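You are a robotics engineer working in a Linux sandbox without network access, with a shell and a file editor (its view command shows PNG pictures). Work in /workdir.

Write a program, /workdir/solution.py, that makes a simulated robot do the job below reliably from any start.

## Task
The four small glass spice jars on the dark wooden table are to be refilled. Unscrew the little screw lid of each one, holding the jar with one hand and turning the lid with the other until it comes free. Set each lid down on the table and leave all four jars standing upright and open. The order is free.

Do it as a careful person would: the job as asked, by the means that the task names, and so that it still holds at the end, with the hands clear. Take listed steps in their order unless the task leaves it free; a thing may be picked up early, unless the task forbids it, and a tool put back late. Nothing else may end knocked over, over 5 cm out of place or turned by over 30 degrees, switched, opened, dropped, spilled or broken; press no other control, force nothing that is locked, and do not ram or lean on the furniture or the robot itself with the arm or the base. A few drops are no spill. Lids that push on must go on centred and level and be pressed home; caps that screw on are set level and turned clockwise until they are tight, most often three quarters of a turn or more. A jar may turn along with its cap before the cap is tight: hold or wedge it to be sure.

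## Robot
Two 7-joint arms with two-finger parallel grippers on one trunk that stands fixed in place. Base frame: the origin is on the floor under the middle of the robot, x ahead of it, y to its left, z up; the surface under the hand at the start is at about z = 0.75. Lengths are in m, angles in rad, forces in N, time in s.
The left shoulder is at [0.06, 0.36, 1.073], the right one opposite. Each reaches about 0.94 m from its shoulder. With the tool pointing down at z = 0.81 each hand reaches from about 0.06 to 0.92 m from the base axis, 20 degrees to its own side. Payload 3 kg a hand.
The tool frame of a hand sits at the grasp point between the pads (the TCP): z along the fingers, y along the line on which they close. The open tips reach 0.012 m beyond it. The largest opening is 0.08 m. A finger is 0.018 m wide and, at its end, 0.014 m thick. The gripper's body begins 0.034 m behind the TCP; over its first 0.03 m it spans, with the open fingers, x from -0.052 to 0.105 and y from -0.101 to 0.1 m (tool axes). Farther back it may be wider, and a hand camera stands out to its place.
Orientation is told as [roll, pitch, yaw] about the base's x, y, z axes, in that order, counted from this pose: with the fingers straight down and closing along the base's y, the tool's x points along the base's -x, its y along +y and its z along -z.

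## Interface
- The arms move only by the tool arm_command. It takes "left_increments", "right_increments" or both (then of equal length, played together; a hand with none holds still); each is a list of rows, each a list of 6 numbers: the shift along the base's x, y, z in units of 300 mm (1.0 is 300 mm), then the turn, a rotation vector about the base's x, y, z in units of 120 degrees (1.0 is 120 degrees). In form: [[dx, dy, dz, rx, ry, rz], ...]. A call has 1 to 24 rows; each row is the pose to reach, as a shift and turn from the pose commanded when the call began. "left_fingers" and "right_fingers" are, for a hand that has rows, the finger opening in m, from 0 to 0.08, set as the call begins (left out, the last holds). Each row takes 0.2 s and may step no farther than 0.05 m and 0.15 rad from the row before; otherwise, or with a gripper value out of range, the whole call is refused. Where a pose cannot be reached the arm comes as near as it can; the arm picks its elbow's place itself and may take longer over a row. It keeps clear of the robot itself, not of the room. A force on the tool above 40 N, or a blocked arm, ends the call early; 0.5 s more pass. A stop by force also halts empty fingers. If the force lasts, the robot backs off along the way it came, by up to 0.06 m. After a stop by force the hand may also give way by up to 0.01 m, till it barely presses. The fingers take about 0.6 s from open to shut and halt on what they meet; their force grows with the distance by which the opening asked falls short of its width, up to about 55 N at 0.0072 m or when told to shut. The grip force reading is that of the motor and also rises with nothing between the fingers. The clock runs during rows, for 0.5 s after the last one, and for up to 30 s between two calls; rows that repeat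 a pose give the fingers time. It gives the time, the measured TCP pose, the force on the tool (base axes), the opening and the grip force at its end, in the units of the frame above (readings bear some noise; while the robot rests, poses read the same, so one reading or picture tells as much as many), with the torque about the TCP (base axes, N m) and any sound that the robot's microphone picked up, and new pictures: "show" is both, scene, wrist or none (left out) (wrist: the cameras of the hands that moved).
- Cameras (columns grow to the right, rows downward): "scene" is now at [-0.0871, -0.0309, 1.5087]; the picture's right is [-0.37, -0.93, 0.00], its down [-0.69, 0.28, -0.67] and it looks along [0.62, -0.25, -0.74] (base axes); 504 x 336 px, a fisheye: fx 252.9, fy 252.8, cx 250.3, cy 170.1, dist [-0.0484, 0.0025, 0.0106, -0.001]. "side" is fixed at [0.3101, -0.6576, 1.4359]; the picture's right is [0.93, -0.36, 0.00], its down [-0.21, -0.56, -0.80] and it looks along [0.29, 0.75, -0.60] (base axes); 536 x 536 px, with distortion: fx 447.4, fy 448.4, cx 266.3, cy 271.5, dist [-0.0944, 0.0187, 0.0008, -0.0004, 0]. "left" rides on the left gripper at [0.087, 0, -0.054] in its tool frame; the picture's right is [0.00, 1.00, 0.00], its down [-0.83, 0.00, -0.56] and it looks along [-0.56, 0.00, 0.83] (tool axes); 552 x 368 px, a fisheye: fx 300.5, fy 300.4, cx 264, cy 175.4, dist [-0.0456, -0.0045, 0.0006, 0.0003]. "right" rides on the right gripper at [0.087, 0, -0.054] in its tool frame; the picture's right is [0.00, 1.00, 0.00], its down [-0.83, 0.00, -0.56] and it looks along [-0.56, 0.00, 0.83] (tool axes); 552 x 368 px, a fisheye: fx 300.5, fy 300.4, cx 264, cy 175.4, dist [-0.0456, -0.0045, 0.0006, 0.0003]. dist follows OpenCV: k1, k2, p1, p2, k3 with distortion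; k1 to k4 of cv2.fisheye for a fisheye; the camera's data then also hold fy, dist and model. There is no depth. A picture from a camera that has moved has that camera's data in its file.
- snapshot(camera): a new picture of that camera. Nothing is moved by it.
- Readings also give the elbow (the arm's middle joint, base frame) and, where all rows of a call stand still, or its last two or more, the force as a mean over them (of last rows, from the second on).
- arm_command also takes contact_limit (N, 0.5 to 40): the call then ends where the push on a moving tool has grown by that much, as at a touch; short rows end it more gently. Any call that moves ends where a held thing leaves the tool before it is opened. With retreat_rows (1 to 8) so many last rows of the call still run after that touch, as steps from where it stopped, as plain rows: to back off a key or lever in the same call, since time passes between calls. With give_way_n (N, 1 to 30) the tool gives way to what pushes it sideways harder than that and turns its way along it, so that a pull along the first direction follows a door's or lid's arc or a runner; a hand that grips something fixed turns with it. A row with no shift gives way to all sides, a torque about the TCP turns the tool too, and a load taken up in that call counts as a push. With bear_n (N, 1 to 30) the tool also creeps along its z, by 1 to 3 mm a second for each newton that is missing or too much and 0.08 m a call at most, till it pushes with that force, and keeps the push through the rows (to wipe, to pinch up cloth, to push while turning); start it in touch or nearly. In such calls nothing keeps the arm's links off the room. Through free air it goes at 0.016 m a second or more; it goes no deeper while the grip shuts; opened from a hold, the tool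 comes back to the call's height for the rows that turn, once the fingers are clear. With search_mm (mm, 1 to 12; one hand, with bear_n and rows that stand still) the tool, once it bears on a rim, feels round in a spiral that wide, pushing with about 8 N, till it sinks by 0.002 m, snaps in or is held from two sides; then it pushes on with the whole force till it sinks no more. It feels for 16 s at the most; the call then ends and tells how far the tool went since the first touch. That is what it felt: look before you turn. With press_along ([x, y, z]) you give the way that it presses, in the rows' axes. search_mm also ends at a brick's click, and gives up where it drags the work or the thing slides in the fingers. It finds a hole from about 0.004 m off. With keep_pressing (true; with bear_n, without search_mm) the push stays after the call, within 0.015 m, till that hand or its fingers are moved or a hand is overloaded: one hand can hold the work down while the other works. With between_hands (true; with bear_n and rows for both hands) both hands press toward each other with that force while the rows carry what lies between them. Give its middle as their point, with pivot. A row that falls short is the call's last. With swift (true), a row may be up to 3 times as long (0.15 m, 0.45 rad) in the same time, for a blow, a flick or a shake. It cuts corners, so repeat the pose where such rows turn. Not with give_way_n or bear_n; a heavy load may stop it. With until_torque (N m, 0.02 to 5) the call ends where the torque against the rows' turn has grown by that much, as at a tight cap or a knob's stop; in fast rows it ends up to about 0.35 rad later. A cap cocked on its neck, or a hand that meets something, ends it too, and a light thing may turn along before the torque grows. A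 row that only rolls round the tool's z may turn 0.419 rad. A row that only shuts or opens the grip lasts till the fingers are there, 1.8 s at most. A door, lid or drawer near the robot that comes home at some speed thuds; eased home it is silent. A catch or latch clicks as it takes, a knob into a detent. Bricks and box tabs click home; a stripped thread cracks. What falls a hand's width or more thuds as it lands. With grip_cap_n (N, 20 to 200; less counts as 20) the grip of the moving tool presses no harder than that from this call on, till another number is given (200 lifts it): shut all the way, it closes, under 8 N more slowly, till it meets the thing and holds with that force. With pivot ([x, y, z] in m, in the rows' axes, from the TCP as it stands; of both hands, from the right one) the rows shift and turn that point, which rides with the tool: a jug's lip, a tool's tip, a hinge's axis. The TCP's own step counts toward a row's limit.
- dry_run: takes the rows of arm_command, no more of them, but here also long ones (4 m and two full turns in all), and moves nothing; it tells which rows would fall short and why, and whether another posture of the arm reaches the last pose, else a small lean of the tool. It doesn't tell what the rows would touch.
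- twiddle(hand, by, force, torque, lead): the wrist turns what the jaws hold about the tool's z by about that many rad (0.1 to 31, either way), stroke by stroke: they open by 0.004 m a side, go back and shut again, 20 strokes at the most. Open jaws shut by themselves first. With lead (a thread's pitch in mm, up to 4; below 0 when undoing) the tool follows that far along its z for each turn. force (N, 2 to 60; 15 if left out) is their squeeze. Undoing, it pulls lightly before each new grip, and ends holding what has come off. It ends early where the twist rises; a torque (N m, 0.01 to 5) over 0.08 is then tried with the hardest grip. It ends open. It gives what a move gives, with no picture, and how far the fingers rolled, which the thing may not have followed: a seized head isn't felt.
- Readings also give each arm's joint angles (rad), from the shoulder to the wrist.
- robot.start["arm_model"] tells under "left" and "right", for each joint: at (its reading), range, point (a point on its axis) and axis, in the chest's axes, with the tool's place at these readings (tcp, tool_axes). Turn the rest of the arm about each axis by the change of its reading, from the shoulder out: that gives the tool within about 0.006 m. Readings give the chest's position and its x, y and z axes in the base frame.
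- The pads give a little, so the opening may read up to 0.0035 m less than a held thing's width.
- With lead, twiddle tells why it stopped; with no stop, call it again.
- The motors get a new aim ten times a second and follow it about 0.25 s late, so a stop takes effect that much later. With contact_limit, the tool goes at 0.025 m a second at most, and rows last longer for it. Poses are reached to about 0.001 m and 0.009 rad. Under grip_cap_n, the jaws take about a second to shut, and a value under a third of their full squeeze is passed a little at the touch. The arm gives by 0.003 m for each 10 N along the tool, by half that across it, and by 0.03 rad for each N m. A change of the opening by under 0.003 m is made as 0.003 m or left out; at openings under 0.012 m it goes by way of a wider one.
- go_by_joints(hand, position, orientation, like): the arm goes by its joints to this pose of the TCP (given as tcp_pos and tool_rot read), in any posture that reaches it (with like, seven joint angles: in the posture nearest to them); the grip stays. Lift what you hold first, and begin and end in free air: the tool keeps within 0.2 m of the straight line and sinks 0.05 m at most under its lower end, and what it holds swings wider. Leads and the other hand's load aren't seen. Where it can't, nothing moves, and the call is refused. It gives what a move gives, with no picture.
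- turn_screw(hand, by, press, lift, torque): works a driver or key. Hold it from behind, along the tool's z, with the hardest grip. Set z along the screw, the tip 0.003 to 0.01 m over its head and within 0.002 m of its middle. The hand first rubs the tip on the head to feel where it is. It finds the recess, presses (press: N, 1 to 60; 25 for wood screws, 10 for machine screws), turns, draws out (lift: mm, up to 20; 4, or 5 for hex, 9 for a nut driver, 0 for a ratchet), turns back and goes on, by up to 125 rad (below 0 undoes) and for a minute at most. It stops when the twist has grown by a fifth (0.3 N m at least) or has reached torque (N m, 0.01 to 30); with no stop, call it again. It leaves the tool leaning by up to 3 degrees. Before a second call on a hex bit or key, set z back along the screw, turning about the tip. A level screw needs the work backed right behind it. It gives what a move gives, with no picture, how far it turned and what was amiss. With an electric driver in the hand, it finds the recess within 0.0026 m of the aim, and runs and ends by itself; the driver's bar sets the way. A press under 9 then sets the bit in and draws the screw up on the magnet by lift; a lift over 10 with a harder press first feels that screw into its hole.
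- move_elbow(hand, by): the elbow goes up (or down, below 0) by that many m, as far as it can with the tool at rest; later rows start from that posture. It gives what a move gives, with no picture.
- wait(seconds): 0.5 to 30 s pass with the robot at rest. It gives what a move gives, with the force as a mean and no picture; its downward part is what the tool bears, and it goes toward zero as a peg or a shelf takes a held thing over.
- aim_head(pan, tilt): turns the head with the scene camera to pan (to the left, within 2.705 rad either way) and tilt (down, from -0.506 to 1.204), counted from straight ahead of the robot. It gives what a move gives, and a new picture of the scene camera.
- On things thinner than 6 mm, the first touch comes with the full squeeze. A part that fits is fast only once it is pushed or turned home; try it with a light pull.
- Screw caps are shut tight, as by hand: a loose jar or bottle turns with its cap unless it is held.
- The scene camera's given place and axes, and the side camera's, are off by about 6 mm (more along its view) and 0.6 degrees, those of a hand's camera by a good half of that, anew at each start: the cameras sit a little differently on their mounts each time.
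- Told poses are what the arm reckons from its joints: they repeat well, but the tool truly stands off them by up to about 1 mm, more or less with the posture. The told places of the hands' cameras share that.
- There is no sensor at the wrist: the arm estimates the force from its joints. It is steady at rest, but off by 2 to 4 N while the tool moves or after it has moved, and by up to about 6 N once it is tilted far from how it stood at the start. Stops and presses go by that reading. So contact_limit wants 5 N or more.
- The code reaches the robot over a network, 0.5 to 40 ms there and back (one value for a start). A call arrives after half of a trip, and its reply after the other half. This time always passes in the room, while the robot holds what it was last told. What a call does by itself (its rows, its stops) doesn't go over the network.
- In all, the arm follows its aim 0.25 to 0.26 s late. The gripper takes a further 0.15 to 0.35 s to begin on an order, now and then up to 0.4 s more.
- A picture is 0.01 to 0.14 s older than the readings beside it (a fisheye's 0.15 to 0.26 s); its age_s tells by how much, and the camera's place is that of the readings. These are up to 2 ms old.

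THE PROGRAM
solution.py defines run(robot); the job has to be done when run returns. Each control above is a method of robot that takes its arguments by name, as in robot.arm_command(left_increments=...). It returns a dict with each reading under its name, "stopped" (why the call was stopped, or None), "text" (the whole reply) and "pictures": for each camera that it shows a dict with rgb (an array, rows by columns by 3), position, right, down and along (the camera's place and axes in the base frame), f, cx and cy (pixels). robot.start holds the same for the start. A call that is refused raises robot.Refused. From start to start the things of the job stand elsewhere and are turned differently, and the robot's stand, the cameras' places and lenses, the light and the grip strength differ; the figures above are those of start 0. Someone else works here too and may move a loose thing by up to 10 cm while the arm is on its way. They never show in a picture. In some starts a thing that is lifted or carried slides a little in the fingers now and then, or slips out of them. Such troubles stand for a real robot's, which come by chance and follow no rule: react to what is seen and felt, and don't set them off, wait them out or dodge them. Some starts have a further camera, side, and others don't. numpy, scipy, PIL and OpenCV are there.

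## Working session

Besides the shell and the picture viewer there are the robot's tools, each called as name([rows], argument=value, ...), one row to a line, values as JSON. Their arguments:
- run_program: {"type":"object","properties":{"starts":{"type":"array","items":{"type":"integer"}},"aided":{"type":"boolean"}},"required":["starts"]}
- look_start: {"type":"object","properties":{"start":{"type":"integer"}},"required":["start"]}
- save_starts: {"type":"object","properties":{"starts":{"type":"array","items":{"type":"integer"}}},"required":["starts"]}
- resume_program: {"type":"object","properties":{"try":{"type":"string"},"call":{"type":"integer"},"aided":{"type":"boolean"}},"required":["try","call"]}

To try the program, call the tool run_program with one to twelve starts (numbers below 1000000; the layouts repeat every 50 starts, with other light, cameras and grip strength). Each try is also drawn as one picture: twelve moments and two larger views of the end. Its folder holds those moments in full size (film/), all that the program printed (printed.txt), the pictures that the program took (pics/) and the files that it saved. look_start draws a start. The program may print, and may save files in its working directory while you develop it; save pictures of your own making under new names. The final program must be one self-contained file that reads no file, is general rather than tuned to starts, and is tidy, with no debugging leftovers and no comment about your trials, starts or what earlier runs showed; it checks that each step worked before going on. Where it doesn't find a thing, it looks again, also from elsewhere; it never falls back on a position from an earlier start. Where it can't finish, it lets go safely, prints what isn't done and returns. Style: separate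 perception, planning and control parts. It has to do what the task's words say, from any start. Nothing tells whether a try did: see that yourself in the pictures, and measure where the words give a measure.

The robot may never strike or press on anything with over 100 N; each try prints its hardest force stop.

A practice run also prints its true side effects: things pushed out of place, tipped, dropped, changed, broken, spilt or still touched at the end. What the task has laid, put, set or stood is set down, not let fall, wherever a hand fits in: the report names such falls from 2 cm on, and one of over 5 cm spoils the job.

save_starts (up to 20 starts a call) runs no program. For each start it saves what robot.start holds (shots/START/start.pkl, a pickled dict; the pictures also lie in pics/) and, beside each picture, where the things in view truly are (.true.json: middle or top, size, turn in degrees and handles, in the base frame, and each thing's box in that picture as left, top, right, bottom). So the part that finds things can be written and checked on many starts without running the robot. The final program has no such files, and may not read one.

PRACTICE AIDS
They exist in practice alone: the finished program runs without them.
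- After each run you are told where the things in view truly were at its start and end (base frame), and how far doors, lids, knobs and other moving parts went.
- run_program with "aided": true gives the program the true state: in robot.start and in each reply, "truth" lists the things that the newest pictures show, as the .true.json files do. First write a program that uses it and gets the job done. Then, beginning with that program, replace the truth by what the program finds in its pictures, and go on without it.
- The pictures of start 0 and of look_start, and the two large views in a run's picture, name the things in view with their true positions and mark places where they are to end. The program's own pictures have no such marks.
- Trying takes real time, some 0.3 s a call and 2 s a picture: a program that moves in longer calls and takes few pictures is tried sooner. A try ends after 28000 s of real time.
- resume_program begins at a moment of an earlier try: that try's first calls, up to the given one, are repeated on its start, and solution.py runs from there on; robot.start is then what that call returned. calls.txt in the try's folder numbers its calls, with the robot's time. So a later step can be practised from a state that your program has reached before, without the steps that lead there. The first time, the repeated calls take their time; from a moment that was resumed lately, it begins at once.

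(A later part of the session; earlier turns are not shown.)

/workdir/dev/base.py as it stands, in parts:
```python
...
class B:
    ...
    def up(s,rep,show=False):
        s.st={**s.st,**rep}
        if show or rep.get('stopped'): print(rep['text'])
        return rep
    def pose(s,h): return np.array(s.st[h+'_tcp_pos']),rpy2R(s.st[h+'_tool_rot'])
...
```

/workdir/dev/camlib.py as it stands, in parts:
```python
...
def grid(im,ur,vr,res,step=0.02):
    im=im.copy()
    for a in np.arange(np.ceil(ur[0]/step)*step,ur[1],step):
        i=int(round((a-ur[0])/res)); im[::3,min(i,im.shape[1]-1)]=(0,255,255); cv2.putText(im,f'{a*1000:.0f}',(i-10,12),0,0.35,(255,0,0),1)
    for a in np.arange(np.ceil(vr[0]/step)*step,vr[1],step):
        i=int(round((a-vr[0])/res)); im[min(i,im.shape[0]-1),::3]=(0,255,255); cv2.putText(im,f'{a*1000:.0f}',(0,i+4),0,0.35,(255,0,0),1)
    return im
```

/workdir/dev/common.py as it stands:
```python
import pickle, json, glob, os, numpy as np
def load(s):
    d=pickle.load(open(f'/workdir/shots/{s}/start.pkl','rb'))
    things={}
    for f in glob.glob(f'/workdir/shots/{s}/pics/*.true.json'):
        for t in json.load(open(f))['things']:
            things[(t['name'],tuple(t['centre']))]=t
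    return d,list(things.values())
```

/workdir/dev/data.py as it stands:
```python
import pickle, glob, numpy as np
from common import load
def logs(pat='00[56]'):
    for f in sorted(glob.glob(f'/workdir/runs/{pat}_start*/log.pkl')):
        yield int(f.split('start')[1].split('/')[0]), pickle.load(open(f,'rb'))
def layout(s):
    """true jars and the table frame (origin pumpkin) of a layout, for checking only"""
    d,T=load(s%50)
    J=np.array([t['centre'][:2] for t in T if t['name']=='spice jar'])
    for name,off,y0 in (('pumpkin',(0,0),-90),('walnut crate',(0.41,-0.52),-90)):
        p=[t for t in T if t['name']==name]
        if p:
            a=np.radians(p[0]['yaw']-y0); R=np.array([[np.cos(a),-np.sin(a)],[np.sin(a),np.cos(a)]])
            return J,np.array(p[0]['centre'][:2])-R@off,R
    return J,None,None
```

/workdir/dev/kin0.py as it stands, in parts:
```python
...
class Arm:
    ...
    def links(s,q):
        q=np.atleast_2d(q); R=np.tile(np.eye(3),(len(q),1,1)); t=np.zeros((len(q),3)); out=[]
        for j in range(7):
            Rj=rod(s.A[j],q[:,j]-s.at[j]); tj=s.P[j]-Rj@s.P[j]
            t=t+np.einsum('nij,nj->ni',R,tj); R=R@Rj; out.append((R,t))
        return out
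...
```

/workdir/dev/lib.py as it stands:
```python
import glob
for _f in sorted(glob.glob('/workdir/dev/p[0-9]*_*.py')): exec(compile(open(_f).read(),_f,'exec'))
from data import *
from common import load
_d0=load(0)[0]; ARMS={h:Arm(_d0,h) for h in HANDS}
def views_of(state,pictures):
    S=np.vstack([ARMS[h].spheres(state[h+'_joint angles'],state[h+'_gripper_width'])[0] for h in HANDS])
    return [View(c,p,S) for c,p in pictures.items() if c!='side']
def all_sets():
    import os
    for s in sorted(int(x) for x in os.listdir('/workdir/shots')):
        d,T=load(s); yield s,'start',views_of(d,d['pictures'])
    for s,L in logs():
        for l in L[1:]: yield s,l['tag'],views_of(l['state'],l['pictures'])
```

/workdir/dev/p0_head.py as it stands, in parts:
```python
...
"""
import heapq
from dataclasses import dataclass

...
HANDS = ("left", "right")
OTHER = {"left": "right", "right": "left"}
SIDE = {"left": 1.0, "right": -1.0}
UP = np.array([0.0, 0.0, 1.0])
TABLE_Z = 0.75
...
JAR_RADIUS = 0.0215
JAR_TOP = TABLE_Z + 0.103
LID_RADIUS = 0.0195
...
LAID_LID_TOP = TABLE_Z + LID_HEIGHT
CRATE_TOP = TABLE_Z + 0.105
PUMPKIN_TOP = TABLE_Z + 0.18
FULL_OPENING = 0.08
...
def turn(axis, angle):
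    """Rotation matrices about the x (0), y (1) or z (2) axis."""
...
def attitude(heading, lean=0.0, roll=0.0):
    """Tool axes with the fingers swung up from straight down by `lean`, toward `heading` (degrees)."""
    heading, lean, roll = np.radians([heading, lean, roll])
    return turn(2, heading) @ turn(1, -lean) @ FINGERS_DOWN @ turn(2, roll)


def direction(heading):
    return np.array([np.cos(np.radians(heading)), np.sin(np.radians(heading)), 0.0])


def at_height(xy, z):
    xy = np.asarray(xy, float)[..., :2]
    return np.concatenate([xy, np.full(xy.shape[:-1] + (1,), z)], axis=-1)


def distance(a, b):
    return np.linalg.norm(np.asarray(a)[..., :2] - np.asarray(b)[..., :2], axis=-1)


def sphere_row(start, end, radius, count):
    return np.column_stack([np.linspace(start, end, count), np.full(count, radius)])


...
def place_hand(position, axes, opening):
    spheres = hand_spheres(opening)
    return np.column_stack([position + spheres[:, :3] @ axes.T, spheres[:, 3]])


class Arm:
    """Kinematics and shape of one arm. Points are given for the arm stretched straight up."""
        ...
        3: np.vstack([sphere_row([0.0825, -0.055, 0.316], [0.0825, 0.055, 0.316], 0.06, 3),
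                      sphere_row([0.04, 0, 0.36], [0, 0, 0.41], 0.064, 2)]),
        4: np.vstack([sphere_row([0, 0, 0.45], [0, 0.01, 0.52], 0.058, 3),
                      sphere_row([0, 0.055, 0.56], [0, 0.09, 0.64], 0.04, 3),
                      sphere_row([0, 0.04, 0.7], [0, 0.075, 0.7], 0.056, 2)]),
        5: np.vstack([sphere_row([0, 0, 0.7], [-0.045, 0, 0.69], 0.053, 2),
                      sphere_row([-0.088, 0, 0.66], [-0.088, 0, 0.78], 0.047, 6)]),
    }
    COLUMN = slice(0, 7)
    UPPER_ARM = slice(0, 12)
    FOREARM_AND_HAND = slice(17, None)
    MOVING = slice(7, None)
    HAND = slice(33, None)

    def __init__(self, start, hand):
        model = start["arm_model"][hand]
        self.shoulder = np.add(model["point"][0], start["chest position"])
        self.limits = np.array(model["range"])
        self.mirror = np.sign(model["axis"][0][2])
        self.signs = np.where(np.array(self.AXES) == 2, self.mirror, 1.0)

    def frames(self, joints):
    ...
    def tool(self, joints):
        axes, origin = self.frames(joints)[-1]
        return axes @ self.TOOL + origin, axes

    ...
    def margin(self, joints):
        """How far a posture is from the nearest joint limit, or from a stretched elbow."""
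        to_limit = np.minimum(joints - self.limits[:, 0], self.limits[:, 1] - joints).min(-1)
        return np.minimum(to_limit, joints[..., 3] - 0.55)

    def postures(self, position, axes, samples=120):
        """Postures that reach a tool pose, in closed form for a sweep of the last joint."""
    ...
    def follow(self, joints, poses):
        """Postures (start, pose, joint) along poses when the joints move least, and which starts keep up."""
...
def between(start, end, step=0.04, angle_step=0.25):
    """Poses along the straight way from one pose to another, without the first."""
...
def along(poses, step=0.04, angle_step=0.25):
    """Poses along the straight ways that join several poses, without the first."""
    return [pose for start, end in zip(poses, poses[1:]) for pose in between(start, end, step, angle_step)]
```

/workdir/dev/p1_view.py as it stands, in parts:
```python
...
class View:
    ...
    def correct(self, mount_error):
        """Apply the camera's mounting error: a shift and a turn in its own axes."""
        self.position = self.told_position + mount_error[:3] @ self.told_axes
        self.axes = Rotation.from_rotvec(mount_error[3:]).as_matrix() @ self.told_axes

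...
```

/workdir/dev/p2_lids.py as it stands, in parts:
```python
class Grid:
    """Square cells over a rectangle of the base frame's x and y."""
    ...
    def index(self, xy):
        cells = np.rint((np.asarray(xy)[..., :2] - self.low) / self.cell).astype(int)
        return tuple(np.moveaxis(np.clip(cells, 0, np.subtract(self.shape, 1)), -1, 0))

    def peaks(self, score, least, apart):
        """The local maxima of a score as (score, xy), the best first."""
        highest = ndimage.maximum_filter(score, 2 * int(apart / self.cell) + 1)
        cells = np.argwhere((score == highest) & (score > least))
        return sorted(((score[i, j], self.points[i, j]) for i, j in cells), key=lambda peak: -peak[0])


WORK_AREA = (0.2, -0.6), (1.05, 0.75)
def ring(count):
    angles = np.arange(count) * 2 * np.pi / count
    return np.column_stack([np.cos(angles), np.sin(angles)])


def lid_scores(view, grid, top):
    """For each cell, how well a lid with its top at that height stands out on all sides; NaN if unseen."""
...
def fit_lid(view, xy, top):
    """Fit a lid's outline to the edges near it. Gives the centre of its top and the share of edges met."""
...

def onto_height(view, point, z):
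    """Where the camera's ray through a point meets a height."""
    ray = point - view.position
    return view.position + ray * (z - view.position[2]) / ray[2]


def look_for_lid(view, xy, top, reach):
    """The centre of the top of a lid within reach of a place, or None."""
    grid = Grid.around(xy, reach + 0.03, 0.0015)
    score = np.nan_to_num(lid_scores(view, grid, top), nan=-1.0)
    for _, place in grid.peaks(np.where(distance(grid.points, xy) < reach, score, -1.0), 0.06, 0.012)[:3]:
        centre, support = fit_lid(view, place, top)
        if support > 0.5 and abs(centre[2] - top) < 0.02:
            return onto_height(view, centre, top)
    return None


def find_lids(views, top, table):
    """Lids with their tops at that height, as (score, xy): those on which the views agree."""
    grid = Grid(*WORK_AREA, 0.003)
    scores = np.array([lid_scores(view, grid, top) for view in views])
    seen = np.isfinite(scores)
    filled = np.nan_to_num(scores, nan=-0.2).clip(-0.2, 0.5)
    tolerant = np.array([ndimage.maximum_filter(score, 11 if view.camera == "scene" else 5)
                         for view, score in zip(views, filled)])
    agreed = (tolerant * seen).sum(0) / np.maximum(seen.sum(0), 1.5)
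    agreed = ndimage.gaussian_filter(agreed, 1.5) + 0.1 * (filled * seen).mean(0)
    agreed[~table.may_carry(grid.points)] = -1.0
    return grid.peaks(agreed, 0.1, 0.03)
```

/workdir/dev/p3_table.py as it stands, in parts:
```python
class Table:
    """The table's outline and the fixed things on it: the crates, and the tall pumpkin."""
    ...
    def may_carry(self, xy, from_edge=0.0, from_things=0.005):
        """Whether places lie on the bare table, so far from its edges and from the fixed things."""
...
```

View /workdir/dev/t.png

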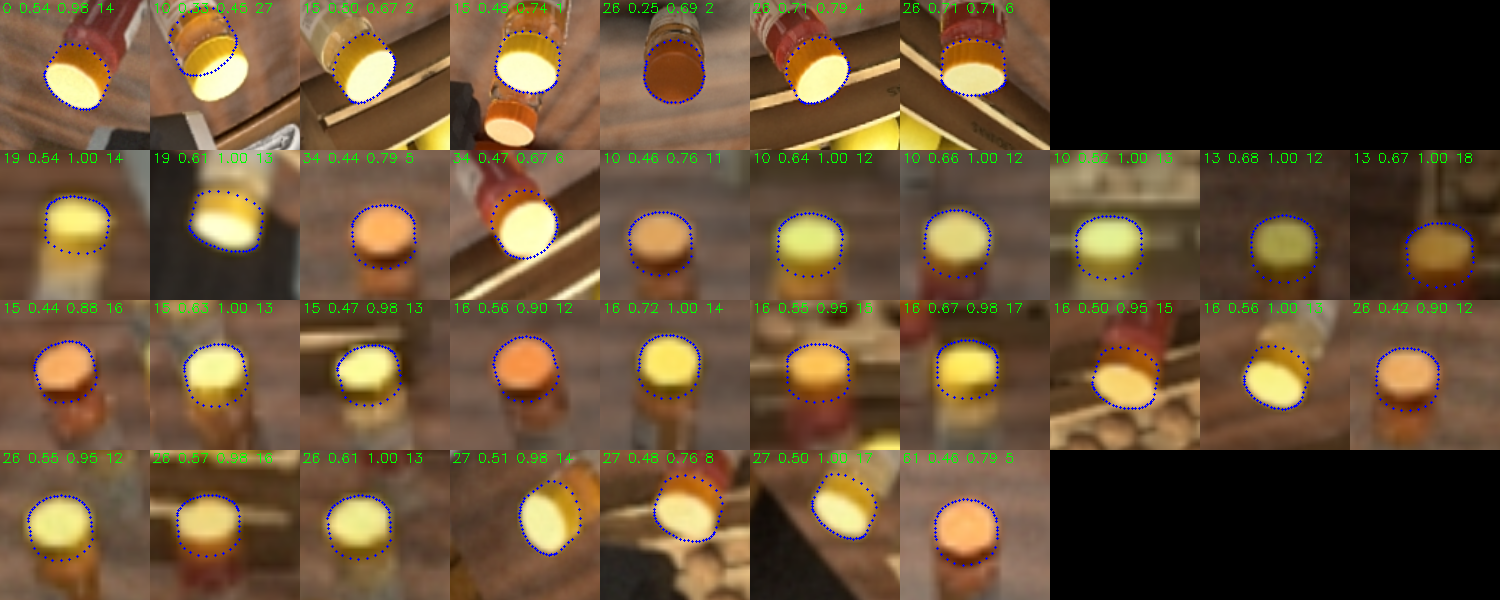

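```bash
cd /workdir/dev; python3 - <<'E'
s=open('p2_lids.py').read()
s=s[:s.index('def onto_height')]
s+='''def onto_height(view, point, z):
    """Where the camera's ray through a point meets a height."""
    ray = point - view.position
    return view.position + ray * (z - view.position[2]) / ray[2]


@dataclass(eq=False)
class Sighting:
    """The centre of a lid's top as one picture shows it."""
    view: View
    ray: np.ndarray
    top: float
    quality: float

    def place(self):
        return onto_height(self.view, self.view.position + self.ray @ self.view.axes, self.top)[:2]

    def miss(self, xy):
        """The angle, as a small vector, by which the ray passes a lid at that place."""
        toward = self.view.axes @ (at_height(xy, self.top) - self.view.position)
        return toward / np.linalg.norm(toward) - self.ray


def sight_lids(view, top, grid, allowed):
    """The lids with their tops at that height that a view shows in the allowed cells, the clearest first."""
    score = np.where(allowed, np.nan_to_num(lid_scores(view, grid, top), nan=-1.0), -1.0)
    found = []
    for contrast, xy in grid.peaks(score, 0.1, 0.009)[:12]:
        centre, support = fit_lid(view, xy, top)
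        toward = (centre - view.position) / np.linalg.norm(centre - view.position)
        if support > 0.6 and abs(centre[2] - top) < 0.03 and toward[2] < -0.5:
            found.append(Sighting(view, view.axes @ toward, top, contrast * support ** 2))
    distinct = []
    for sighting in sorted(found, key=lambda s: -s.quality):
        if all(distance(sighting.place(), other.place()) > 2 * LID_RADIUS for other in distinct):
            distinct.append(sighting)
    return distinct


def group_sightings(sightings):
    """Sightings from different views, grouped by the lid that they show."""
    groups = []
    for sighting in sorted(sightings, key=lambda s: -s.quality):
        open_groups = [group for group in groups if all(s.view is not sighting.view for s in group)]
        gaps = [distance(np.mean([s.place() for s in group], axis=0), sighting.place()) for group in open_groups]
        if gaps and min(gaps) < 0.04:
            open_groups[int(np.argmin(gaps))].append(sighting)
        else:
            groups.append([sighting])
    return groups


class Calibration:
    """How the cameras sit on their mounts, learnt from lids that were seen at rest from several poses."""

    HAND_SPREAD = np.array([0.002, 0.002, 0.003, 0.004, 0.004, 0.004])
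    RAY_NOISE = 0.0015

    def __init__(self):
        self.errors = {camera: np.zeros(6) for camera in HANDS + ("scene",)}
        self.spread = np.array([self.HAND_SPREAD, self.HAND_SPREAD, 2 * self.HAND_SPREAD])
        self.tracks = []

    def misses(self, track, xy):
        weights = [1 / np.hypot(self.RAY_NOISE, 0.0005 / np.linalg.norm(at_height(xy, s.top) - s.view.position))
                   for s in track]
        return np.concatenate([weight * s.miss(xy) for weight, s in zip(weights, track)])

    def locate(self, track):
        """The place that best explains the sightings of one lid."""
        return optimize.least_squares(lambda xy: self.misses(track, xy), track[-1].place(),
                                      loss="soft_l1", x_scale=0.001).x

    def learn(self, tracks):
        """Adjust the mounting errors and the lids' places together, over these tracks and the earlier ones."""
        self.tracks += [track for track in tracks if not any(track is known for known in self.tracks)]
        tracks = [track for track in self.tracks if len(track) > 1]
        views = {sighting.view for track in tracks for sighting in track}

        def residuals(unknowns):
            self.errors = dict(zip(self.errors, unknowns[:18].reshape(3, 6) * self.spread))
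            for view in views:
                view.correct(self.errors[view.camera])
            places = unknowns[18:].reshape(-1, 2) / 1000
            return np.concatenate([unknowns[:18]] + [self.misses(*pair) for pair in zip(tracks, places)])

        guess = [(np.array(list(self.errors.values())) / self.spread).ravel()]
        guess += [1000 * track[-1].place() for track in tracks]
        residuals(optimize.least_squares(residuals, np.concatenate(guess), loss="soft_l1", f_scale=2.0, max_nfev=12).x)


'''
open('p2_lids.py','w').write(s)
E
cat > t_cal.py <<'E'
from lib import *
import time
res={}; errs=[]
for s,L in logs():
    J,o,R=layout(s); V=views_of(L[1]['state'],L[1]['pictures']); T=Table(V)
    g=Grid(*WORK_AREA,0.003); ok=T.may_carry(g.points,0,-0.01)
    C=[views_of(l['state'],l['pictures'])[0] for l in L[2:]]
    S={v:sight_lids(v,JAR_TOP,g,ok) for v in V+C}
    G=group_sightings(sum((S[v] for v in V),[]))
    print(s,[(len(x),round(sum(a.quality for a in x),2),int(1000*distance(J,x[0].place()).min())) for x in G])
    for name,idx in (('park',[]),('1',[0,3]),('2',[0,2,3,5]),('2near',[0,1,3,4]),('3',range(6))):
        for v in S: v.correct(np.zeros(6))
        tr=[[a for v in V+[C[i] for i in idx] for a in S[v] if distance(a.place(),j)<0.03] for j in J]
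        K=Calibration(); t0=time.time(); K.learn(tr)
        res.setdefault(name+' track',[]).extend(1000*distance(K.locate(t),j) for t,j in zip(tr,J))
        for v in C:
            v.correct(K.errors[v.camera])
            a=min(S[v],key=lambda a:distance(a.place(),v.position+0.087*v.axes[2]*1.8))
            res.setdefault(name+' close',[]).append(1000*distance(J,a.place()).min())
        if name=='3': errs.append(np.array(list(K.errors.values()))); dt=time.time()-t0
for k,v in res.items(): print(k,np.percentile(v,[50,90,100]).round(1))
print(np.sqrt((np.array(errs)**2).mean(0)).round(4),np.array(errs).mean(0).round(4),dt)
E
python3 t_cal.py
```

```text
19 [(3, np.float32(1.55), 8), (3, np.float32(1.55), 10), (2, np.float32(0.92), 14), (3, np.float32(1.29), 5), (1, np.float32(0.11), 247), (1, np.float32(0.08), 451), (1, np.float32(0.07), 76)]
34 [(2, np.float32(0.76), 10), (2, np.float32(0.99), 5), (2, np.float32(0.86), 6), (2, np.float32(0.76), 2), (1, np.float32(0.07), 381)]
0 [(3, np.float32(1.46), 2), (3, np.float32(1.81), 1), (2, np.float32(1.1), 3), (3, np.float32(1.47), 3), (1, np.float32(0.07), 60)]
10 [(3, np.float32(1.69), 12), (3, np.float32(1.61), 12), (3, np.float32(1.48), 4), (3, np.float32(1.17), 8), (1, np.float32(0.09), 345), (1, np.float32(0.08), 58)]
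13 [(3, np.float32(1.63), 11), (3, np.float32(1.77), 12), (3, np.float32(1.78), 18), (3, np.float32(1.54), 9), (1, np.float32(0.14), 60), (1, np.float32(0.08), 58), (1, np.float32(0.06), 328)]
15 [(3, np.float32(1.67), 11), (3, np.float32(1.27), 13), (3, np.float32(1.08), 11), (3, np.float32(1.3), 13), (1, np.float32(0.11), 360), (1, np.float32(0.11), 373)]
16 [(3, np.float32(1.91), 14), (3, np.float32(1.63), 8), (3, np.float32(1.87), 8), (3, np.float32(1.49), 8), (1, np.float32(0.1), 88), (1, np.float32(0.08), 346), (1, np.float32(0.08), 75)]
22 [(3, np.float32(1.47), 8), (3, np.float32(1.13), 9), (3, np.float32(1.37), 4), (3, np.float32(1.21), 6), (1, np.float32(0.09), 286), (1, np.float32(0.08), 252)]
26 [(3, np.float32(1.62), 13), (3, np.float32(1.66), 6), (3, np.float32(1.51), 12), (3, np.float32(1.27), 9), (1, np.float32(0.11), 354), (1, np.float32(0.09), 140)]
27 [(3, np.float32(1.35), 7), (3, np.float32(1.2), 7), (3, np.float32(1.27), 17), (3, np.float32(1.2), 4), (1, np.float32(0.11), 108), (1, np.float32(0.09), 293), (1, np.float32(0.09), 422)]
3 [(3, np.float32(1.14), 10), (3, np.float32(1.23), 11), (3, np.float32(1.39), 8), (3, np.float32(1.08), 9), (1, np.float32(0.08), 59), (1, np.float32(0.06), 104)]
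61 [(2, np.float32(1.3), 5), (3, np.float32(1.94), 6), (3, np.float32(1.66), 5), (3, np.float32(1.37), 7), (1, np.float32(0.06), 51)]
64 [(3, np.float32(1.16), 11), (3, np.float32(1.37), 10), (3, np.float32(1.22), 11), (3, np.float32(1.05), 4), (1, np.float32(0.09), 194), (1, np.float32(0.09), 277), (1, np.float32(0.06), 232)]
88 [(3, np.float32(1.77), 6), (3, np.float32(1.42), 2), (3, np.float32(1.5), 3), (3, np.float32(1.58), 0), (1, np.float32(0.1), 292), (1, np.float32(0.09), 345), (1, np.float32(0.06), 563)]
park track [3.1 6.4 8.7]
park close [3.4 5.5 7.5]
1 track [2.2 5.1 6.8]
1 close [2.2 4.2 6.6]
2 track [1.2 2.8 4. ]
2 close [1.3 2.5 3.4]
2near track [1.5 3.9 5.2]
2near close [1.6 2.8 5.1]
3 track [1.  2.7 5.3]
3 close [1.1 2.3 3.9]
[[0.0015 0.0028 0.0039 0.0033 0.0036 0.0034]
 [0.0023 0.0025 0.0035 0.0035 0.0034 0.0039]
 [0.0015 0.0018 0.0036 0.0039 0.0054 0.0056]] [[ 0.0005 -0.0024 -0.0011 -0.0004 -0.0008  0.0009]
 [ 0.0005  0.0001  0.0005 -0.0003 -0.0013 -0.0018]
 [ 0.0005  0.0007 -0.0022  0.0008 -0.0018  0.0002]] 0.09361886978149414
```

```bash
cd /workdir/dev; cat > p5_plan.py <<'E'
# ======================================================================================
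# Planning
# ======================================================================================

HOVER_Z = TABLE_Z + 0.25
HOLD_Z = TABLE_Z + 0.063
HOLD_OPENING = 0.07
HOLD_STANDOFF = 0.035
LID_OPENING = 0.056
LID_GRIP_DEPTH = 0.003
LID_CARRY_Z = JAR_TOP + 0.035
JAR_LIFT = 0.012
STROKE = 80.0
NO_SPHERES = np.empty((0, 4))


def padded(spheres):
    """Spheres with a safety margin: a small one on the hand, a larger one on the arm's links."""
    radii = spheres[..., 3:]
    return np.concatenate([spheres[..., :3], radii + np.maximum(0.35 * (radii - 0.015), 0.002)], axis=-1)


def gaps_between(spheres, others):
    a, b = spheres[..., :3], others[..., :3]
    squares = (a ** 2).sum(-1)[..., None] + (b ** 2).sum(-1)[..., None, :] - 2 * a @ np.swapaxes(b, -1, -2)
    return np.sqrt(np.abs(squares)) - spheres[..., 3:] - others[..., None, :, 3]


def gaps_to_posts(spheres, posts):
    """Gaps (..., sphere, post) to upright cylinders (x, y, radius, top) that stand on the table."""
    aside = distance(spheres[..., None, :], posts) - posts[:, 2]
    above = spheres[..., 2:3] - posts[:, 3]
    return np.hypot(aside.clip(0), above.clip(0)) - spheres[..., 3:]


def as_posts(places, top):
    return np.array([[x, y, JAR_RADIUS + 0.006, top + 0.004] for x, y in places]).reshape(-1, 4)


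@dataclass
class Room:
    """Everything that an arm has to keep clear of."""
    table: Table
    jars: list
    lids: list
    robot: np.ndarray

    HALF_WIDTH = 0.68
    HEAD_MAST = np.array([[-0.12, 0.0, 0.1, 1.7]])

    def without(self, thing):
        return replace(self, jars=[xy for xy in self.jars if xy is not thing],
                       lids=[xy for xy in self.lids if xy is not thing])

    def beside(self, arm, joints, opening=FULL_OPENING):
        return replace(self, robot=padded(arm.spheres(joints, opening)[0]))

    def clearance(self, spheres):
        """The least gap between each set of spheres and the things on the table."""
        spheres = padded(spheres)
        posts = np.vstack([as_posts(self.jars, JAR_TOP), as_posts(self.lids, LAID_LID_TOP),
                           self.table.pumpkin + [0, 0, 0.012, 0.01], self.HEAD_MAST])
        from_crates = self.table.from_crates[self.table.grid.index(spheres)] - 0.015
        to_crates = np.hypot(from_crates.clip(0), (spheres[..., 2] - CRATE_TOP).clip(0)) - spheres[..., 3]
        return np.minimum(gaps_to_posts(spheres, posts).min(-1), to_crates).min(-1)

    def admits(self, arm, joints, opening=FULL_OPENING):
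        """Whether all these postures keep off the things, the table, the walls and the robot itself."""
        spheres = arm.spheres(joints, opening)
        moving = padded(spheres[:, Arm.MOVING])
        return bool((moving[..., 2] - moving[..., 3]).min() > TABLE_Z
                    and (np.abs(moving[..., 1]) + moving[..., 3]).max() < self.HALF_WIDTH
                    and self.clearance(spheres[:, Arm.MOVING]).min() > 0
                    and gaps_between(moving, self.robot).min(initial=1.0) > 0
                    and gaps_between(spheres[:, Arm.WRIST_AND_HAND], spheres[:, Arm.UPPER_ARM]).min() > 0.03)

    def spots(self, spacing, from_edge, from_things):
        """Places on the bare table with so much room around them."""
        places = Grid(*WORK_AREA, spacing).points.reshape(-1, 2)
        free = self.table.may_carry(places, from_edge, from_things)
        for xy in self.jars + self.lids:
            free &= distance(places, xy) > JAR_RADIUS + from_things
        return places[free]


@dataclass
class Reach:
    """One arm's way: by its joints to the first pose, and from there straight from pose to pose."""
    hand: str
    poses: list
    postures: np.ndarray


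@dataclass
class Opening:
    """How one jar is opened where it stands."""
    jar: np.ndarray
    heading: float
    holder: Reach
    turner: Reach
    swept: np.ndarray


@dataclass
class Transfer:
    """How a jar or a loose lid is taken by its top and set down at the end of a route."""
    top: float
    route: list
    reach: Reach


def hold_poses(xy, heading):
    """Above, before and around the jar's body, with the hand level and its camera up."""
    axes = attitude(heading, 88.0, 180.0)
    back = -direction(heading)
    return [(at_height(xy, z) + offset * back, axes)
            for z, offset in ((HOVER_Z, HOLD_STANDOFF), (HOLD_Z, HOLD_STANDOFF), (HOLD_Z, 0.002))]


def turn_poses(xy, heading):
    """High and close above the lid, and on it as a stroke begins and ends, leaning away from the holder."""
    begin, end = (attitude(heading + 180.0 + sweep, 18.0) for sweep in (-STROKE / 2, STROKE / 2))
    grip = at_height(xy, JAR_TOP - LID_GRIP_DEPTH)
    away = direction(heading)
    return [(at_height(xy, HOVER_Z) + 0.04 * away, begin), (grip + 0.05 * UP + 0.015 * away, begin),
            (grip, begin), (grip, end)]


def shortest_routes(grid, cost, start):
    """For each cell that can be reached from a place, the cell before it on the cheapest route."""
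    first = tuple(int(i) for i in grid.index(start))
    before, frontier = {}, [(0.0, first, None)]
    steps = [(i, j, np.hypot(i, j)) for i in (-1, 0, 1) for j in (-1, 0, 1) if i or j]
    while frontier:
        spent, cell, source = heapq.heappop(frontier)
        if cell in before:
            continue
        before[cell] = source
        for i, j, length in steps:
            near = (cell[0] + i, cell[1] + j)
            inside = 0 <= near[0] < grid.shape[0] and 0 <= near[1] < grid.shape[1]
            if inside and near not in before and np.isfinite(cost[near]):
                heapq.heappush(frontier, (spent + length * cost[near], near, cell))
    return before


def in_the_way(places, top, reserved):
    """Whether a thing at each of these places would stand where the arms have to go later."""
    return gaps_to_posts(reserved, as_posts(places, top)).min(0, initial=1.0) < 0.01


class Planner:
    """Finds ways for the arms from their resting postures."""

    HANDY = np.array([0.55, 0.0])

    def __init__(self, arms, resting):
        self.arms, self.resting = arms, resting

    def with_other_at_rest(self, room, hand):
        return room.beside(self.arms[OTHER[hand]], self.resting[OTHER[hand]])

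    def can_swing(self, hand, start, end, room):
        return room.admits(self.arms[hand], np.linspace(start, end, 24))

    def reach(self, hand, poses, room, opening):
        """The most natural posture from which the arm follows the poses, or None."""
        arm = self.arms[hand]
        starts = arm.postures(*poses[0], samples=48)
        starts = starts[arm.margin(starts) > 0.15]
        if not len(starts):
            return None
        paths, keeps_up = arm.follow(starts, poses[:1] + along(poses))
        margins = arm.margin(paths).min(1)
        effort = np.linalg.norm(starts - self.resting[hand], axis=1) - 3 * np.minimum(margins, 0.5)
        for k in np.argsort(effort):
            if (keeps_up[k] and margins[k] > 0.15 and room.admits(arm, paths[k], opening)
                    and self.can_swing(hand, self.resting[hand], starts[k], room)):
                return Reach(hand, poses, paths[k])
        return None

    def opening(self, jar, room):
        """A way to open a jar where it stands, or None."""
        around = room.without(jar)
        choices = []
        for heading in np.arange(-150.0, 151.0, 10.0):
            hands = [place_hand(*pose, HOLD_OPENING) for pose in hold_poses(jar, heading)[1:]]
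            hands += [place_hand(*pose, LID_OPENING) for pose in along(turn_poses(jar, heading)[1:])]
            gap = around.clearance(np.vstack(hands))
            for hand in HANDS:
                if gap > 0 and -SIDE[hand] * heading >= -30:
                    awkward = abs(heading + 75 * SIDE[hand]) / 90 - SIDE[hand] * jar[1]
                    choices.append((awkward - 40 * min(gap, 0.025), hand, heading))
        for _, hand, heading in sorted(choices):
            holder = self.reach(hand, hold_poses(jar, heading), self.with_other_at_rest(around, hand), HOLD_OPENING)
            if holder is None:
                continue
            held = around.beside(self.arms[hand], holder.postures[-1], 2 * JAR_RADIUS)
            turner = self.reach(OTHER[hand], turn_poses(jar, heading), held, LID_OPENING)
            if turner and self.lid_way(turner.hand, turner.postures[-1], replace(held, jars=room.jars), NO_SPHERES):
                swept = np.vstack([self.arms[way.hand].spheres(way.postures)[:, Arm.MOVING].reshape(-1, 4)
                                   for way in (holder, turner)])
                return Opening(jar, heading, holder, turner, padded(swept[swept[:, 2] - swept[:, 3] < JAR_TOP + 0.03]))
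        return None

    def lid_way(self, hand, joints, room, reserved):
        """Poses that take a freed lid up, across and down to a nearby place on the table, or None."""
        arm = self.arms[hand]
        (start,), (axes,) = arm.tool(joints)
        places = room.spots(0.02, 0.05, 0.045)
        places = places[distance(places, start) < 0.35]
        near_edge = (0.12 - room.table.from_edge[room.table.grid.index(places)]).clip(0)
        cost = distance(places, start) + 2 * near_edge + 0.5 * in_the_way(places, LAID_LID_TOP, reserved)
        choices = []
        for sweep in (0.0, -0.7, -1.4, 0.7):
            turned = turn(2, sweep) @ axes
            shape = place_hand(LAID_LID_TOP * UP, turned, LID_OPENING)
            hands = shape + np.pad(places, ((0, 0), (0, 2)))[:, None]
            free = (room.clearance(hands) > 0.006) & (gaps_between(hands, room.robot).min((1, 2), initial=1.0) > 0.01)
            choices += [(c + 0.02 * abs(sweep), xy, turned) for c, xy in zip(cost[free], places[free])]
        for _, xy, turned in sorted(choices, key=lambda choice: choice[0])[:60]:
            poses = [(at_height(start, LID_CARRY_Z), axes)]
            poses += [(at_height(xy, z), turned) for z in (LID_CARRY_Z, LAID_LID_TOP + 0.012, HOVER_Z)]
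            (path,), (keeps_up,) = arm.follow(joints, along([(start, axes)] + poses))
            if (keeps_up and arm.margin(path).min() > 0.1 and room.admits(arm, path[2:], LID_OPENING)
                    and self.can_swing(hand, path[-1], self.resting[hand], room)):
                return poses[:3]
        return None

    def transfer(self, thing, top, room, targets, suits):
        """A way to take a thing, low over the table, to the first of the targets that suits, or None."""
        around = room.without(thing)
        grip_z = top - LID_GRIP_DEPTH
        grips = []
        for heading, lean in itertools.product(np.arange(-180.0, 180.0, 20.0), (0.0, 20.0, -20.0, 35.0)):
            axes = attitude(heading, lean)
            gap = around.clearance(place_hand(at_height(thing, grip_z), axes, LID_OPENING))
            for hand in HANDS:
                arm = self.arms[hand]
                if gap > 0 and (arm.margin(arm.postures(at_height(thing, grip_z), axes, 48)) > 0.15).any():
                    awkward = abs(heading) / 120 + abs(lean) / 50 + 2 * distance(thing, arm.shoulder)
                    grips.append((awkward - 50 * min(gap, 0.02), hand, axes))
        for _, hand, axes in sorted(grips, key=lambda grip: grip[0])[:30]:
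            for route in itertools.islice(self._routes(thing, top, axes, around, targets, suits), 2):
                poses = [(at_height(thing, HOVER_Z), axes)]
                poses += [(at_height(xy, grip_z + JAR_LIFT), axes) for xy in route]
                poses += [(at_height(route[-1], HOVER_Z), axes)]
                reach = self.reach(hand, poses, self.with_other_at_rest(around, hand), 2 * LID_RADIUS)
                if reach:
                    return Transfer(top, route, reach)
        return None

    def _routes(self, thing, top, axes, room, targets, suits):
        """Routes between the other things to the targets that suit, in the targets' order."""
        grid = Grid.around(thing, 0.5, 0.01)
        load = sphere_row([0, 0, TABLE_Z + JAR_LIFT], [0, 0, top], JAR_RADIUS, 2)
        shape = np.vstack([place_hand((top - LID_GRIP_DEPTH) * UP, axes, LID_OPENING), load])
        over_table = room.table.may_carry(grid.points, 0.01, -0.01)
        gaps = np.full(grid.shape, -1.0)
        gaps[over_table] = room.clearance(shape + np.pad(grid.points[over_table], ((0, 0), (0, 2)))[:, None])
        passable = gaps >= min(0.002, gaps[grid.index(thing)])
        before = shortest_routes(grid, np.where(passable, 1 + 400 * (0.025 - gaps).clip(0), np.inf), thing)
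        for target in targets:
            cell = tuple(int(i) for i in grid.index(target))
            if cell in before and gaps[cell] > 0.006 and distance(target, thing) < 0.49 and suits(tuple(target)):
                cells = [cell]
                while before[cells[-1]]:
                    cells.append(before[cells[-1]])
                yield [thing] + [grid.points[cell] for cell in cells[-3:0:-2]] + [target]

    def relocation(self, jar, room, reserved):
        """A way to move a jar to where it can be opened without hindering the others, or None."""
        around = room.without(jar)
        places = around.spots(0.04, 0.07, 0.07)
        cost = distance(places, jar) + 0.8 * distance(places, self.HANDY) + in_the_way(places, JAR_TOP, reserved)

        @functools.cache
        def can_be_opened(target):
            nearby = [np.add(target, 0.012 * offset) for offset in ring(3)]
            return all(self.opening(xy, replace(around, jars=around.jars + [xy])) for xy in nearby)

        return self.transfer(jar, JAR_TOP, room, places[np.argsort(cost)], can_be_opened)


E
python3 - <<'E'
s=open('/workdir/dev/p0_head.py').read()
s=s.replace("import heapq\nfrom dataclasses import dataclass","import functools\nimport heapq\nimport itertools\nfrom dataclasses import dataclass, replace")
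s=s.replace("    COLUMN = slice(0, 7)\n","").replace("FOREARM_AND_HAND = slice(17, None)","WRIST_AND_HAND = slice(23, None)").replace("    HAND = slice(33, None)\n","")
open('/workdir/dev/p0_head.py','w').write(s)
E
python3 --version
cat > t_plan.py <<'E'
from lib import *
import time,sys
def fake_table(o,R):
    T=Table.__new__(Table); T.grid=Grid((0.1, -0.75), (1.25, 0.9), 0.005); P=(T.grid.points-o)@R
    T.from_edge=np.minimum.reduce([P[...,0]+0.16,P[...,1]+0.82,0.18-P[...,1]])
    cr=((np.abs(P-[0.39,-0.1])<[0.145,0.21]).all(-1))|((np.abs(P-[0.41,-0.52])<[0.1,0.14]).all(-1))|(P[...,0]>0.64)
    T.from_crates=ndimage.distance_transform_edt(~cr)*0.005; T.pumpkin=np.array([[*o,0.112,PUMPKIN_TOP]]); return T
REST={h:(np.array([0.40,SIDE[h]*0.33,1.23]),attitude(-18*SIDE[h])) for h in HANDS}
def rest_joints(d):
    out={}
    for h in HANDS:
        q=np.array(d[h+'_joint angles']); p,a=ARMS[h].tool(q); out[h]=ARMS[h].follow(q,between((p[0],a[0]),REST[h]))[0][0,-1]
    return out
if __name__=='__main__':
  for s in range(int(sys.argv[1]),int(sys.argv[2])):
    J,o,R=layout(s)
    if o is None: print(s,'no frame'); continue
    t0=time.time(); P=Planner(ARMS,rest_joints(load(s)[0])); room=Room(fake_table(o,R),list(J),[],NO_SPHERES); closed=list(room.jars); out=[]
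    for it in range(10):
        if not closed: break
        plans=[P.opening(j,room) for j in closed]
        res=lambda skip:np.vstack([NO_SPHERES]+[p.swept for p in plans if p and p is not skip])
        mv=None
        for j,p in zip(closed,plans):
            if p is None:
                mv=P.relocation(j,room,res(None))
                if mv: break
        if mv:
            t=mv.route[-1]; room=room.without(j); room.jars.append(t); closed=[c for c in closed if c is not j]+[t]
            out.append('MOVE %s %s->%s'%(mv.reach.hand[0],j.round(2),t.round(2))); continue
        p=next((p for p in plans if p),None)
        if p is None: out.append('STUCK %s'%closed); break
        way=P.lid_way(p.turner.hand,p.turner.postures[-1],room.beside(ARMS[p.holder.hand],p.holder.postures[-1],0.043),res(p))
        if way is None: out.append('NOWAY'); break
        room.lids.append(way[-1][0][:2]); closed=[c for c in closed if c is not p.jar]
        out.append('%s%d d%.2f'%(p.holder.hand[0],p.heading,distance(way[-1][0],p.jar)))
    print(s,len(J),' | '.join(out),'%.0fs'%(time.time()-t0),flush=True)
E
export OMP_NUM_THREADS=1; timeout 550 python3 t_plan.py 0 20 > a.txt 2>&1 & timeout 550 python3 t_plan.py 20 40 > b.txt 2>&1; wait; cat a.txt b.txt
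```

```text
Python 3.13.15
0 4 MOVE r [ 0.82 -0.21]->[ 0.68 -0.16] | l-70 d0.21 | r100 d0.07 | l-100 d0.09 | r100 d0.07 5s
1 no frame
2 no frame
3 4 l-80 d0.12 | r60 d0.09 | r0 d0.17 | r130 d0.09 3s
4 4 MOVE l [0.53 0.24]->[0.68 0.12] | r30 d0.08 | r80 d0.08 | r90 d0.11 | r100 d0.08 4s
5 4 r80 d0.15 | r20 d0.10 | r30 d0.08 | r100 d0.14 2s
6 4 r80 d0.12 | l-70 d0.16 | l-80 d0.09 | r100 d0.09 2s
7 4 r80 d0.08 | l-80 d0.13 | r80 d0.08 | r80 d0.07 2s
8 4 MOVE r [ 0.64 -0.02]->[0.6  0.16] | MOVE l [0.76 0.09]->[0.6  0.28] | r60 d0.09 | r80 d0.08 | r10 d0.07 | r0 d0.19 5s
9 4 MOVE l [0.58 0.11]->[0.52 0.  ] | MOVE r [ 0.72 -0.21]->[ 0.68 -0.16] | l-100 d0.08 | l0 d0.08 | r70 d0.14 | r100 d0.08 7s
10 4 MOVE l [0.73 0.03]->[0.44 0.08] | l-100 d0.24 | r90 d0.08 | r70 d0.09 | l-10 d0.16 7s
11 4 MOVE r [ 0.75 -0.33]->[ 0.48 -0.12] | l-80 d0.22 | r80 d0.08 | l-60 d0.08 | r70 d0.14 4s
12 4 MOVE l [0.64 0.25]->[0.52 0.2 ] | r90 d0.07 | r70 d0.07 | l-80 d0.08 | r30 d0.07 5s
13 4 MOVE l [0.72 0.05]->[0.64 0.12] | r120 d0.11 | l-70 d0.08 | r90 d0.08 | r-10 d0.10 5s
14 4 MOVE l [0.61 0.19]->[0.52 0.08] | MOVE l [0.62 0.11]->[ 0.52 -0.04] | MOVE r [ 0.59 -0.11]->[ 0.68 -0.2 ] | r90 d0.07 | l-10 d0.08 | r20 d0.07 | l-90 d0.08 7s
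15 4 MOVE l [0.53 0.28]->[0.48 0.28] | MOVE l [0.55 0.21]->[0.68 0.08] | MOVE l [0.65 0.25]->[0.56 0.  ] | MOVE l [0.68 0.08]->[0.68 0.  ] | l0 d0.10 | r20 d0.07 | r70 d0.12 | r90 d0.08 8s
16 4 MOVE l [0.78 0.04]->[ 0.52 -0.04] | r40 d0.08 | r80 d0.14 | r80 d0.08 | r100 d0.08 4s
17 4 MOVE l [0.5  0.38]->[ 0.4  -0.08] | MOVE l [0.59 0.24]->[0.48 0.08] | r80 d0.09 | r-20 d0.07 | r80 d0.12 | l-10 d0.17 12s
18 4 MOVE l [0.51 0.26]->[0.48 0.2 ] | MOVE r [0.77 0.07]->[ 0.72 -0.2 ] | r60 d0.10 | r80 d0.17 | r30 d0.09 | l-30 d0.07 9s
19 4 MOVE r [ 0.89 -0.16]->[ 0.68 -0.08] | r40 d0.07 | r70 d0.07 | r90 d0.09 | r90 d0.08 4s
20 4 r70 d0.09 | r0 d0.08 | r100 d0.07 | r70 d0.07 3s
21 4 l-140 d0.28 | r90 d0.08 | r50 d0.08 | l-100 d0.08 2s
22 4 MOVE l [0.67 0.34]->[0.64 0.  ] | MOVE l [0.74 0.03]->[ 0.56 -0.08] | MOVE r [0.51 0.  ]->[ 0.64 -0.28] | MOVE r [0.64 0.  ]->[ 0.44 -0.04] | l-10 d0.07 | r70 d0.08 | l-30 d0.07 | r70 d0.16 16s
23 no frame
24 4 MOVE l [0.5  0.24]->[0.52 0.2 ] | MOVE r [ 0.72 -0.15]->[ 0.68 -0.24] | r60 d0.08 | r70 d0.08 | r0 d0.09 | l0 d0.08 5s
25 4 MOVE l [0.57 0.29]->[0.6  0.24] | r80 d0.08 | r120 d0.09 | r20 d0.08 | MOVE l [0.6  0.24]->[0.6 0.2] | r-10 d0.31 5s
26 4 MOVE l [0.66 0.07]->[ 0.4  -0.04] | MOVE r [0.55 0.08]->[ 0.6  -0.32] | r80 d0.08 | l-10 d0.08 | r70 d0.25 | l-40 d0.10 11s
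27 4 MOVE l [0.73 0.  ]->[0.64 0.  ] | r40 d0.08 | r90 d0.14 | l-30 d0.10 | l-60 d0.08 6s
28 4 MOVE r [ 0.76 -0.33]->[ 0.72 -0.08] | MOVE r [ 0.72 -0.08]->[ 0.72 -0.08] | MOVE r [ 0.72 -0.08]->[ 0.72 -0.08] | MOVE r [ 0.72 -0.08]->[ 0.72 -0.08] | MOVE r [ 0.72 -0.08]->[ 0.72 -0.08] | MOVE r [ 0.72 -0.08]->[ 0.72 -0.08] | MOVE r [ 0.72 -0.08]->[ 0.72 -0.08] | MOVE r [ 0.72 -0.08]->[ 0.72 -0.08] | MOVE r [ 0.72 -0.08]->[ 0.72 -0.08] | MOVE r [ 0.72 -0.08]->[ 0.72 -0.08] 15s
29 4 MOVE l [0.66 0.11]->[0.72 0.  ] | r20 d0.08 | r70 d0.08 | r110 d0.14 | r90 d0.14 4s
30 4 MOVE l [0.67 0.29]->[0.6  0.08] | MOVE r [ 0.73 -0.08]->[0.68 0.  ] | MOVE l [0.6  0.08]->[0.6  0.08] | MOVE l [0.6  0.08]->[0.6  0.08] | MOVE l [0.6  0.08]->[0.6  0.08] | MOVE l [0.6  0.08]->[0.6  0.08] | MOVE l [0.6  0.08]->[0.6  0.08] | MOVE l [0.6  0.08]->[0.6  0.08] | MOVE l [0.6  0.08]->[0.6  0.08] | MOVE l [0.6  0.08]->[0.6  0.08] 16s
31 4 MOVE l [0.61 0.24]->[ 0.56 -0.16] | r100 d0.16 | r80 d0.22 | l-80 d0.15 | r80 d0.20 5s
32 4 MOVE l [0.73 0.08]->[0.68 0.16] | r80 d0.12 | r120 d0.18 | l-50 d0.08 | r20 d0.15 4s
33 4 MOVE r [ 0.81 -0.  ]->[0.72 0.  ] | r80 d0.09 | r120 d0.08 | r60 d0.08 | l-80 d0.08 4s
34 4 MOVE l [0.62 0.16]->[0.6  0.16] | MOVE l [0.69 0.48]->[0.72 0.04] | MOVE l [0.69 0.32]->[ 0.52 -0.08] | l-10 d0.07 | r-30 d0.24 | r90 d0.20 | r10 d0.09 6s
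35 4 r110 d0.09 | r90 d0.07 | r10 d0.08 | r50 d0.08 2s
36 4 MOVE r [ 0.57 -0.04]->[ 0.6  -0.08] | MOVE l [0.53 0.24]->[0.52 0.2 ] | MOVE r [ 0.68 -0.17]->[ 0.64 -0.28] | r70 d0.07 | l-100 d0.08 | r30 d0.07 | l-10 d0.07 8s
37 no frame
38 4 MOVE l [0.56 0.1 ]->[0.52 0.12] | r10 d0.09 | r90 d0.09 | r80 d0.09 | r20 d0.15 3s
39 4 MOVE l [0.7  0.11]->[0.64 0.2 ] | MOVE r [ 0.72 -0.13]->[ 0.72 -0.2 ] | l0 d0.12 | MOVE l [0.64 0.2 ]->[0.6  0.16] | MOVE r [ 0.72 -0.2 ]->[ 0.68 -0.24] | r50 d0.17 | r-20 d0.07 | l-30 d0.08 12s
```

```bash
cd /workdir/dev; cat > t_why.py <<'E'
from t_plan import *
J,o,R=layout(7); P=Planner(ARMS,rest_joints(load(7)[0])); T=fake_table(o,R); T.pumpkin=np.empty((0,4)); T.from_crates=T.from_crates*0+1
print(P.resting)
room=Room(T,[],[],NO_SPHERES)
def why(hand,poses,room,opening):
    arm=ARMS[hand]; st=arm.postures(*poses[0],samples=48); st=st[arm.margin(st)>0.15]
    if not len(st): return 'k'
    paths,ok=arm.follow(st,poses[:1]+along(poses)); ok&=arm.margin(paths).min(1)>0.15
    if not ok.any(): return 'm'
    best=0
    for k in np.flatnonzero(ok):
        sp=arm.spheres(paths[k],opening); mv=padded(sp[:,Arm.MOVING])
        t=[(mv[...,2]-mv[...,3]).min()>TABLE_Z,(np.abs(mv[...,1])+mv[...,3]).max()<room.HALF_WIDTH,room.clearance(sp[:,Arm.MOVING]).min()>0,gaps_between(mv,room.robot).min()>0,gaps_between(sp[:,Arm.WRIST_AND_HAND],sp[:,Arm.UPPER_ARM]).min()>0.03]
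        t.append(all(t) and P.can_swing(hand,P.resting[hand],st[k],room)); t.append(False)
        best=max(best,t.index(False))
        if best==6: break
    return 'twcrsg.'[best]
for x in (0.35,0.45,0.55,0.65,0.7,0.75,0.8):
  out=[]
  for y in (0.25,0.1,0,-0.1,-0.25):
    jar=np.array([x,y]); r=''
    for hd in range(-30,151,10):
        w=why('right',hold_poses(jar,hd),P.with_other_at_rest(room,'right'),HOLD_OPENING)
        if w=='.':
            H=P.reach('right',hold_poses(jar,hd),P.with_other_at_rest(room,'right'),HOLD_OPENING)
            w=why('left',turn_poses(jar,hd),room.beside(ARMS['right'],H.postures[-1],0.043),LID_OPENING).upper()
        r+=w
    out.append(r)
  print(x,' '.join(out))
E
python3 t_why.py
```

```text
{'left': array([ 0.19909151, -0.6796288 , -0.07688028,  2.29049291, -0.04833235,
        1.52933124, -0.17290716]), 'right': array([ 0.10666329, -0.67715696, -0.01319284,  2.29085869, -0.00827385,
        1.52784984, -0.21742291])}
0.35 rrrrrWWMckkMMMMMKKK rr....c.kk....RCCCC RRRRR.cckk...R..... RRsmkkkkkkmmkR..... kkkkkkkkkkkkRRR...R
0.45 trr.....kkk.......m .......kkk......... .RG..cckk.......... RRRGcckkw.......... kmmkkkkmkmRR......R
0.55 mt.....kkk......mkk ......ckk.........m R.....kk..........m R.R.ckk............ KKKckkKKKKRR.....R.
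0.65 kmt....kk.....mkkkk M.....kkk.......kkk KKKKKkkk........mkk KKKKKkkKK.......mkk KKKkkkKKKKKKKKMMmkk
0.7 kkmm...kk...mmkkkkk KKKKKKkk......mkkkk KKKKKkkkK......mkkk KKKKkkkKKKKK...mkkk KKKkkkKKKKKKKKKmkkk
0.75 kkkmmmmkmmmmmkkkkkk mKKKKKkkKK...mkkkkk KKKKKkkKKKKK..mkkkk KKKKkkkKKKKKKKmkkkk KKKkkkKKKKKKKKmkkkk
0.8 kkkkmmkkmmmkkkkkkkk mmKKKKkkKKKmmkkkkkk KKKKKkkKKKKKKmkkkkk KKKKkkkKKKKKKmkkkkk KKKkkkKKKKKKKmkkkkk
```

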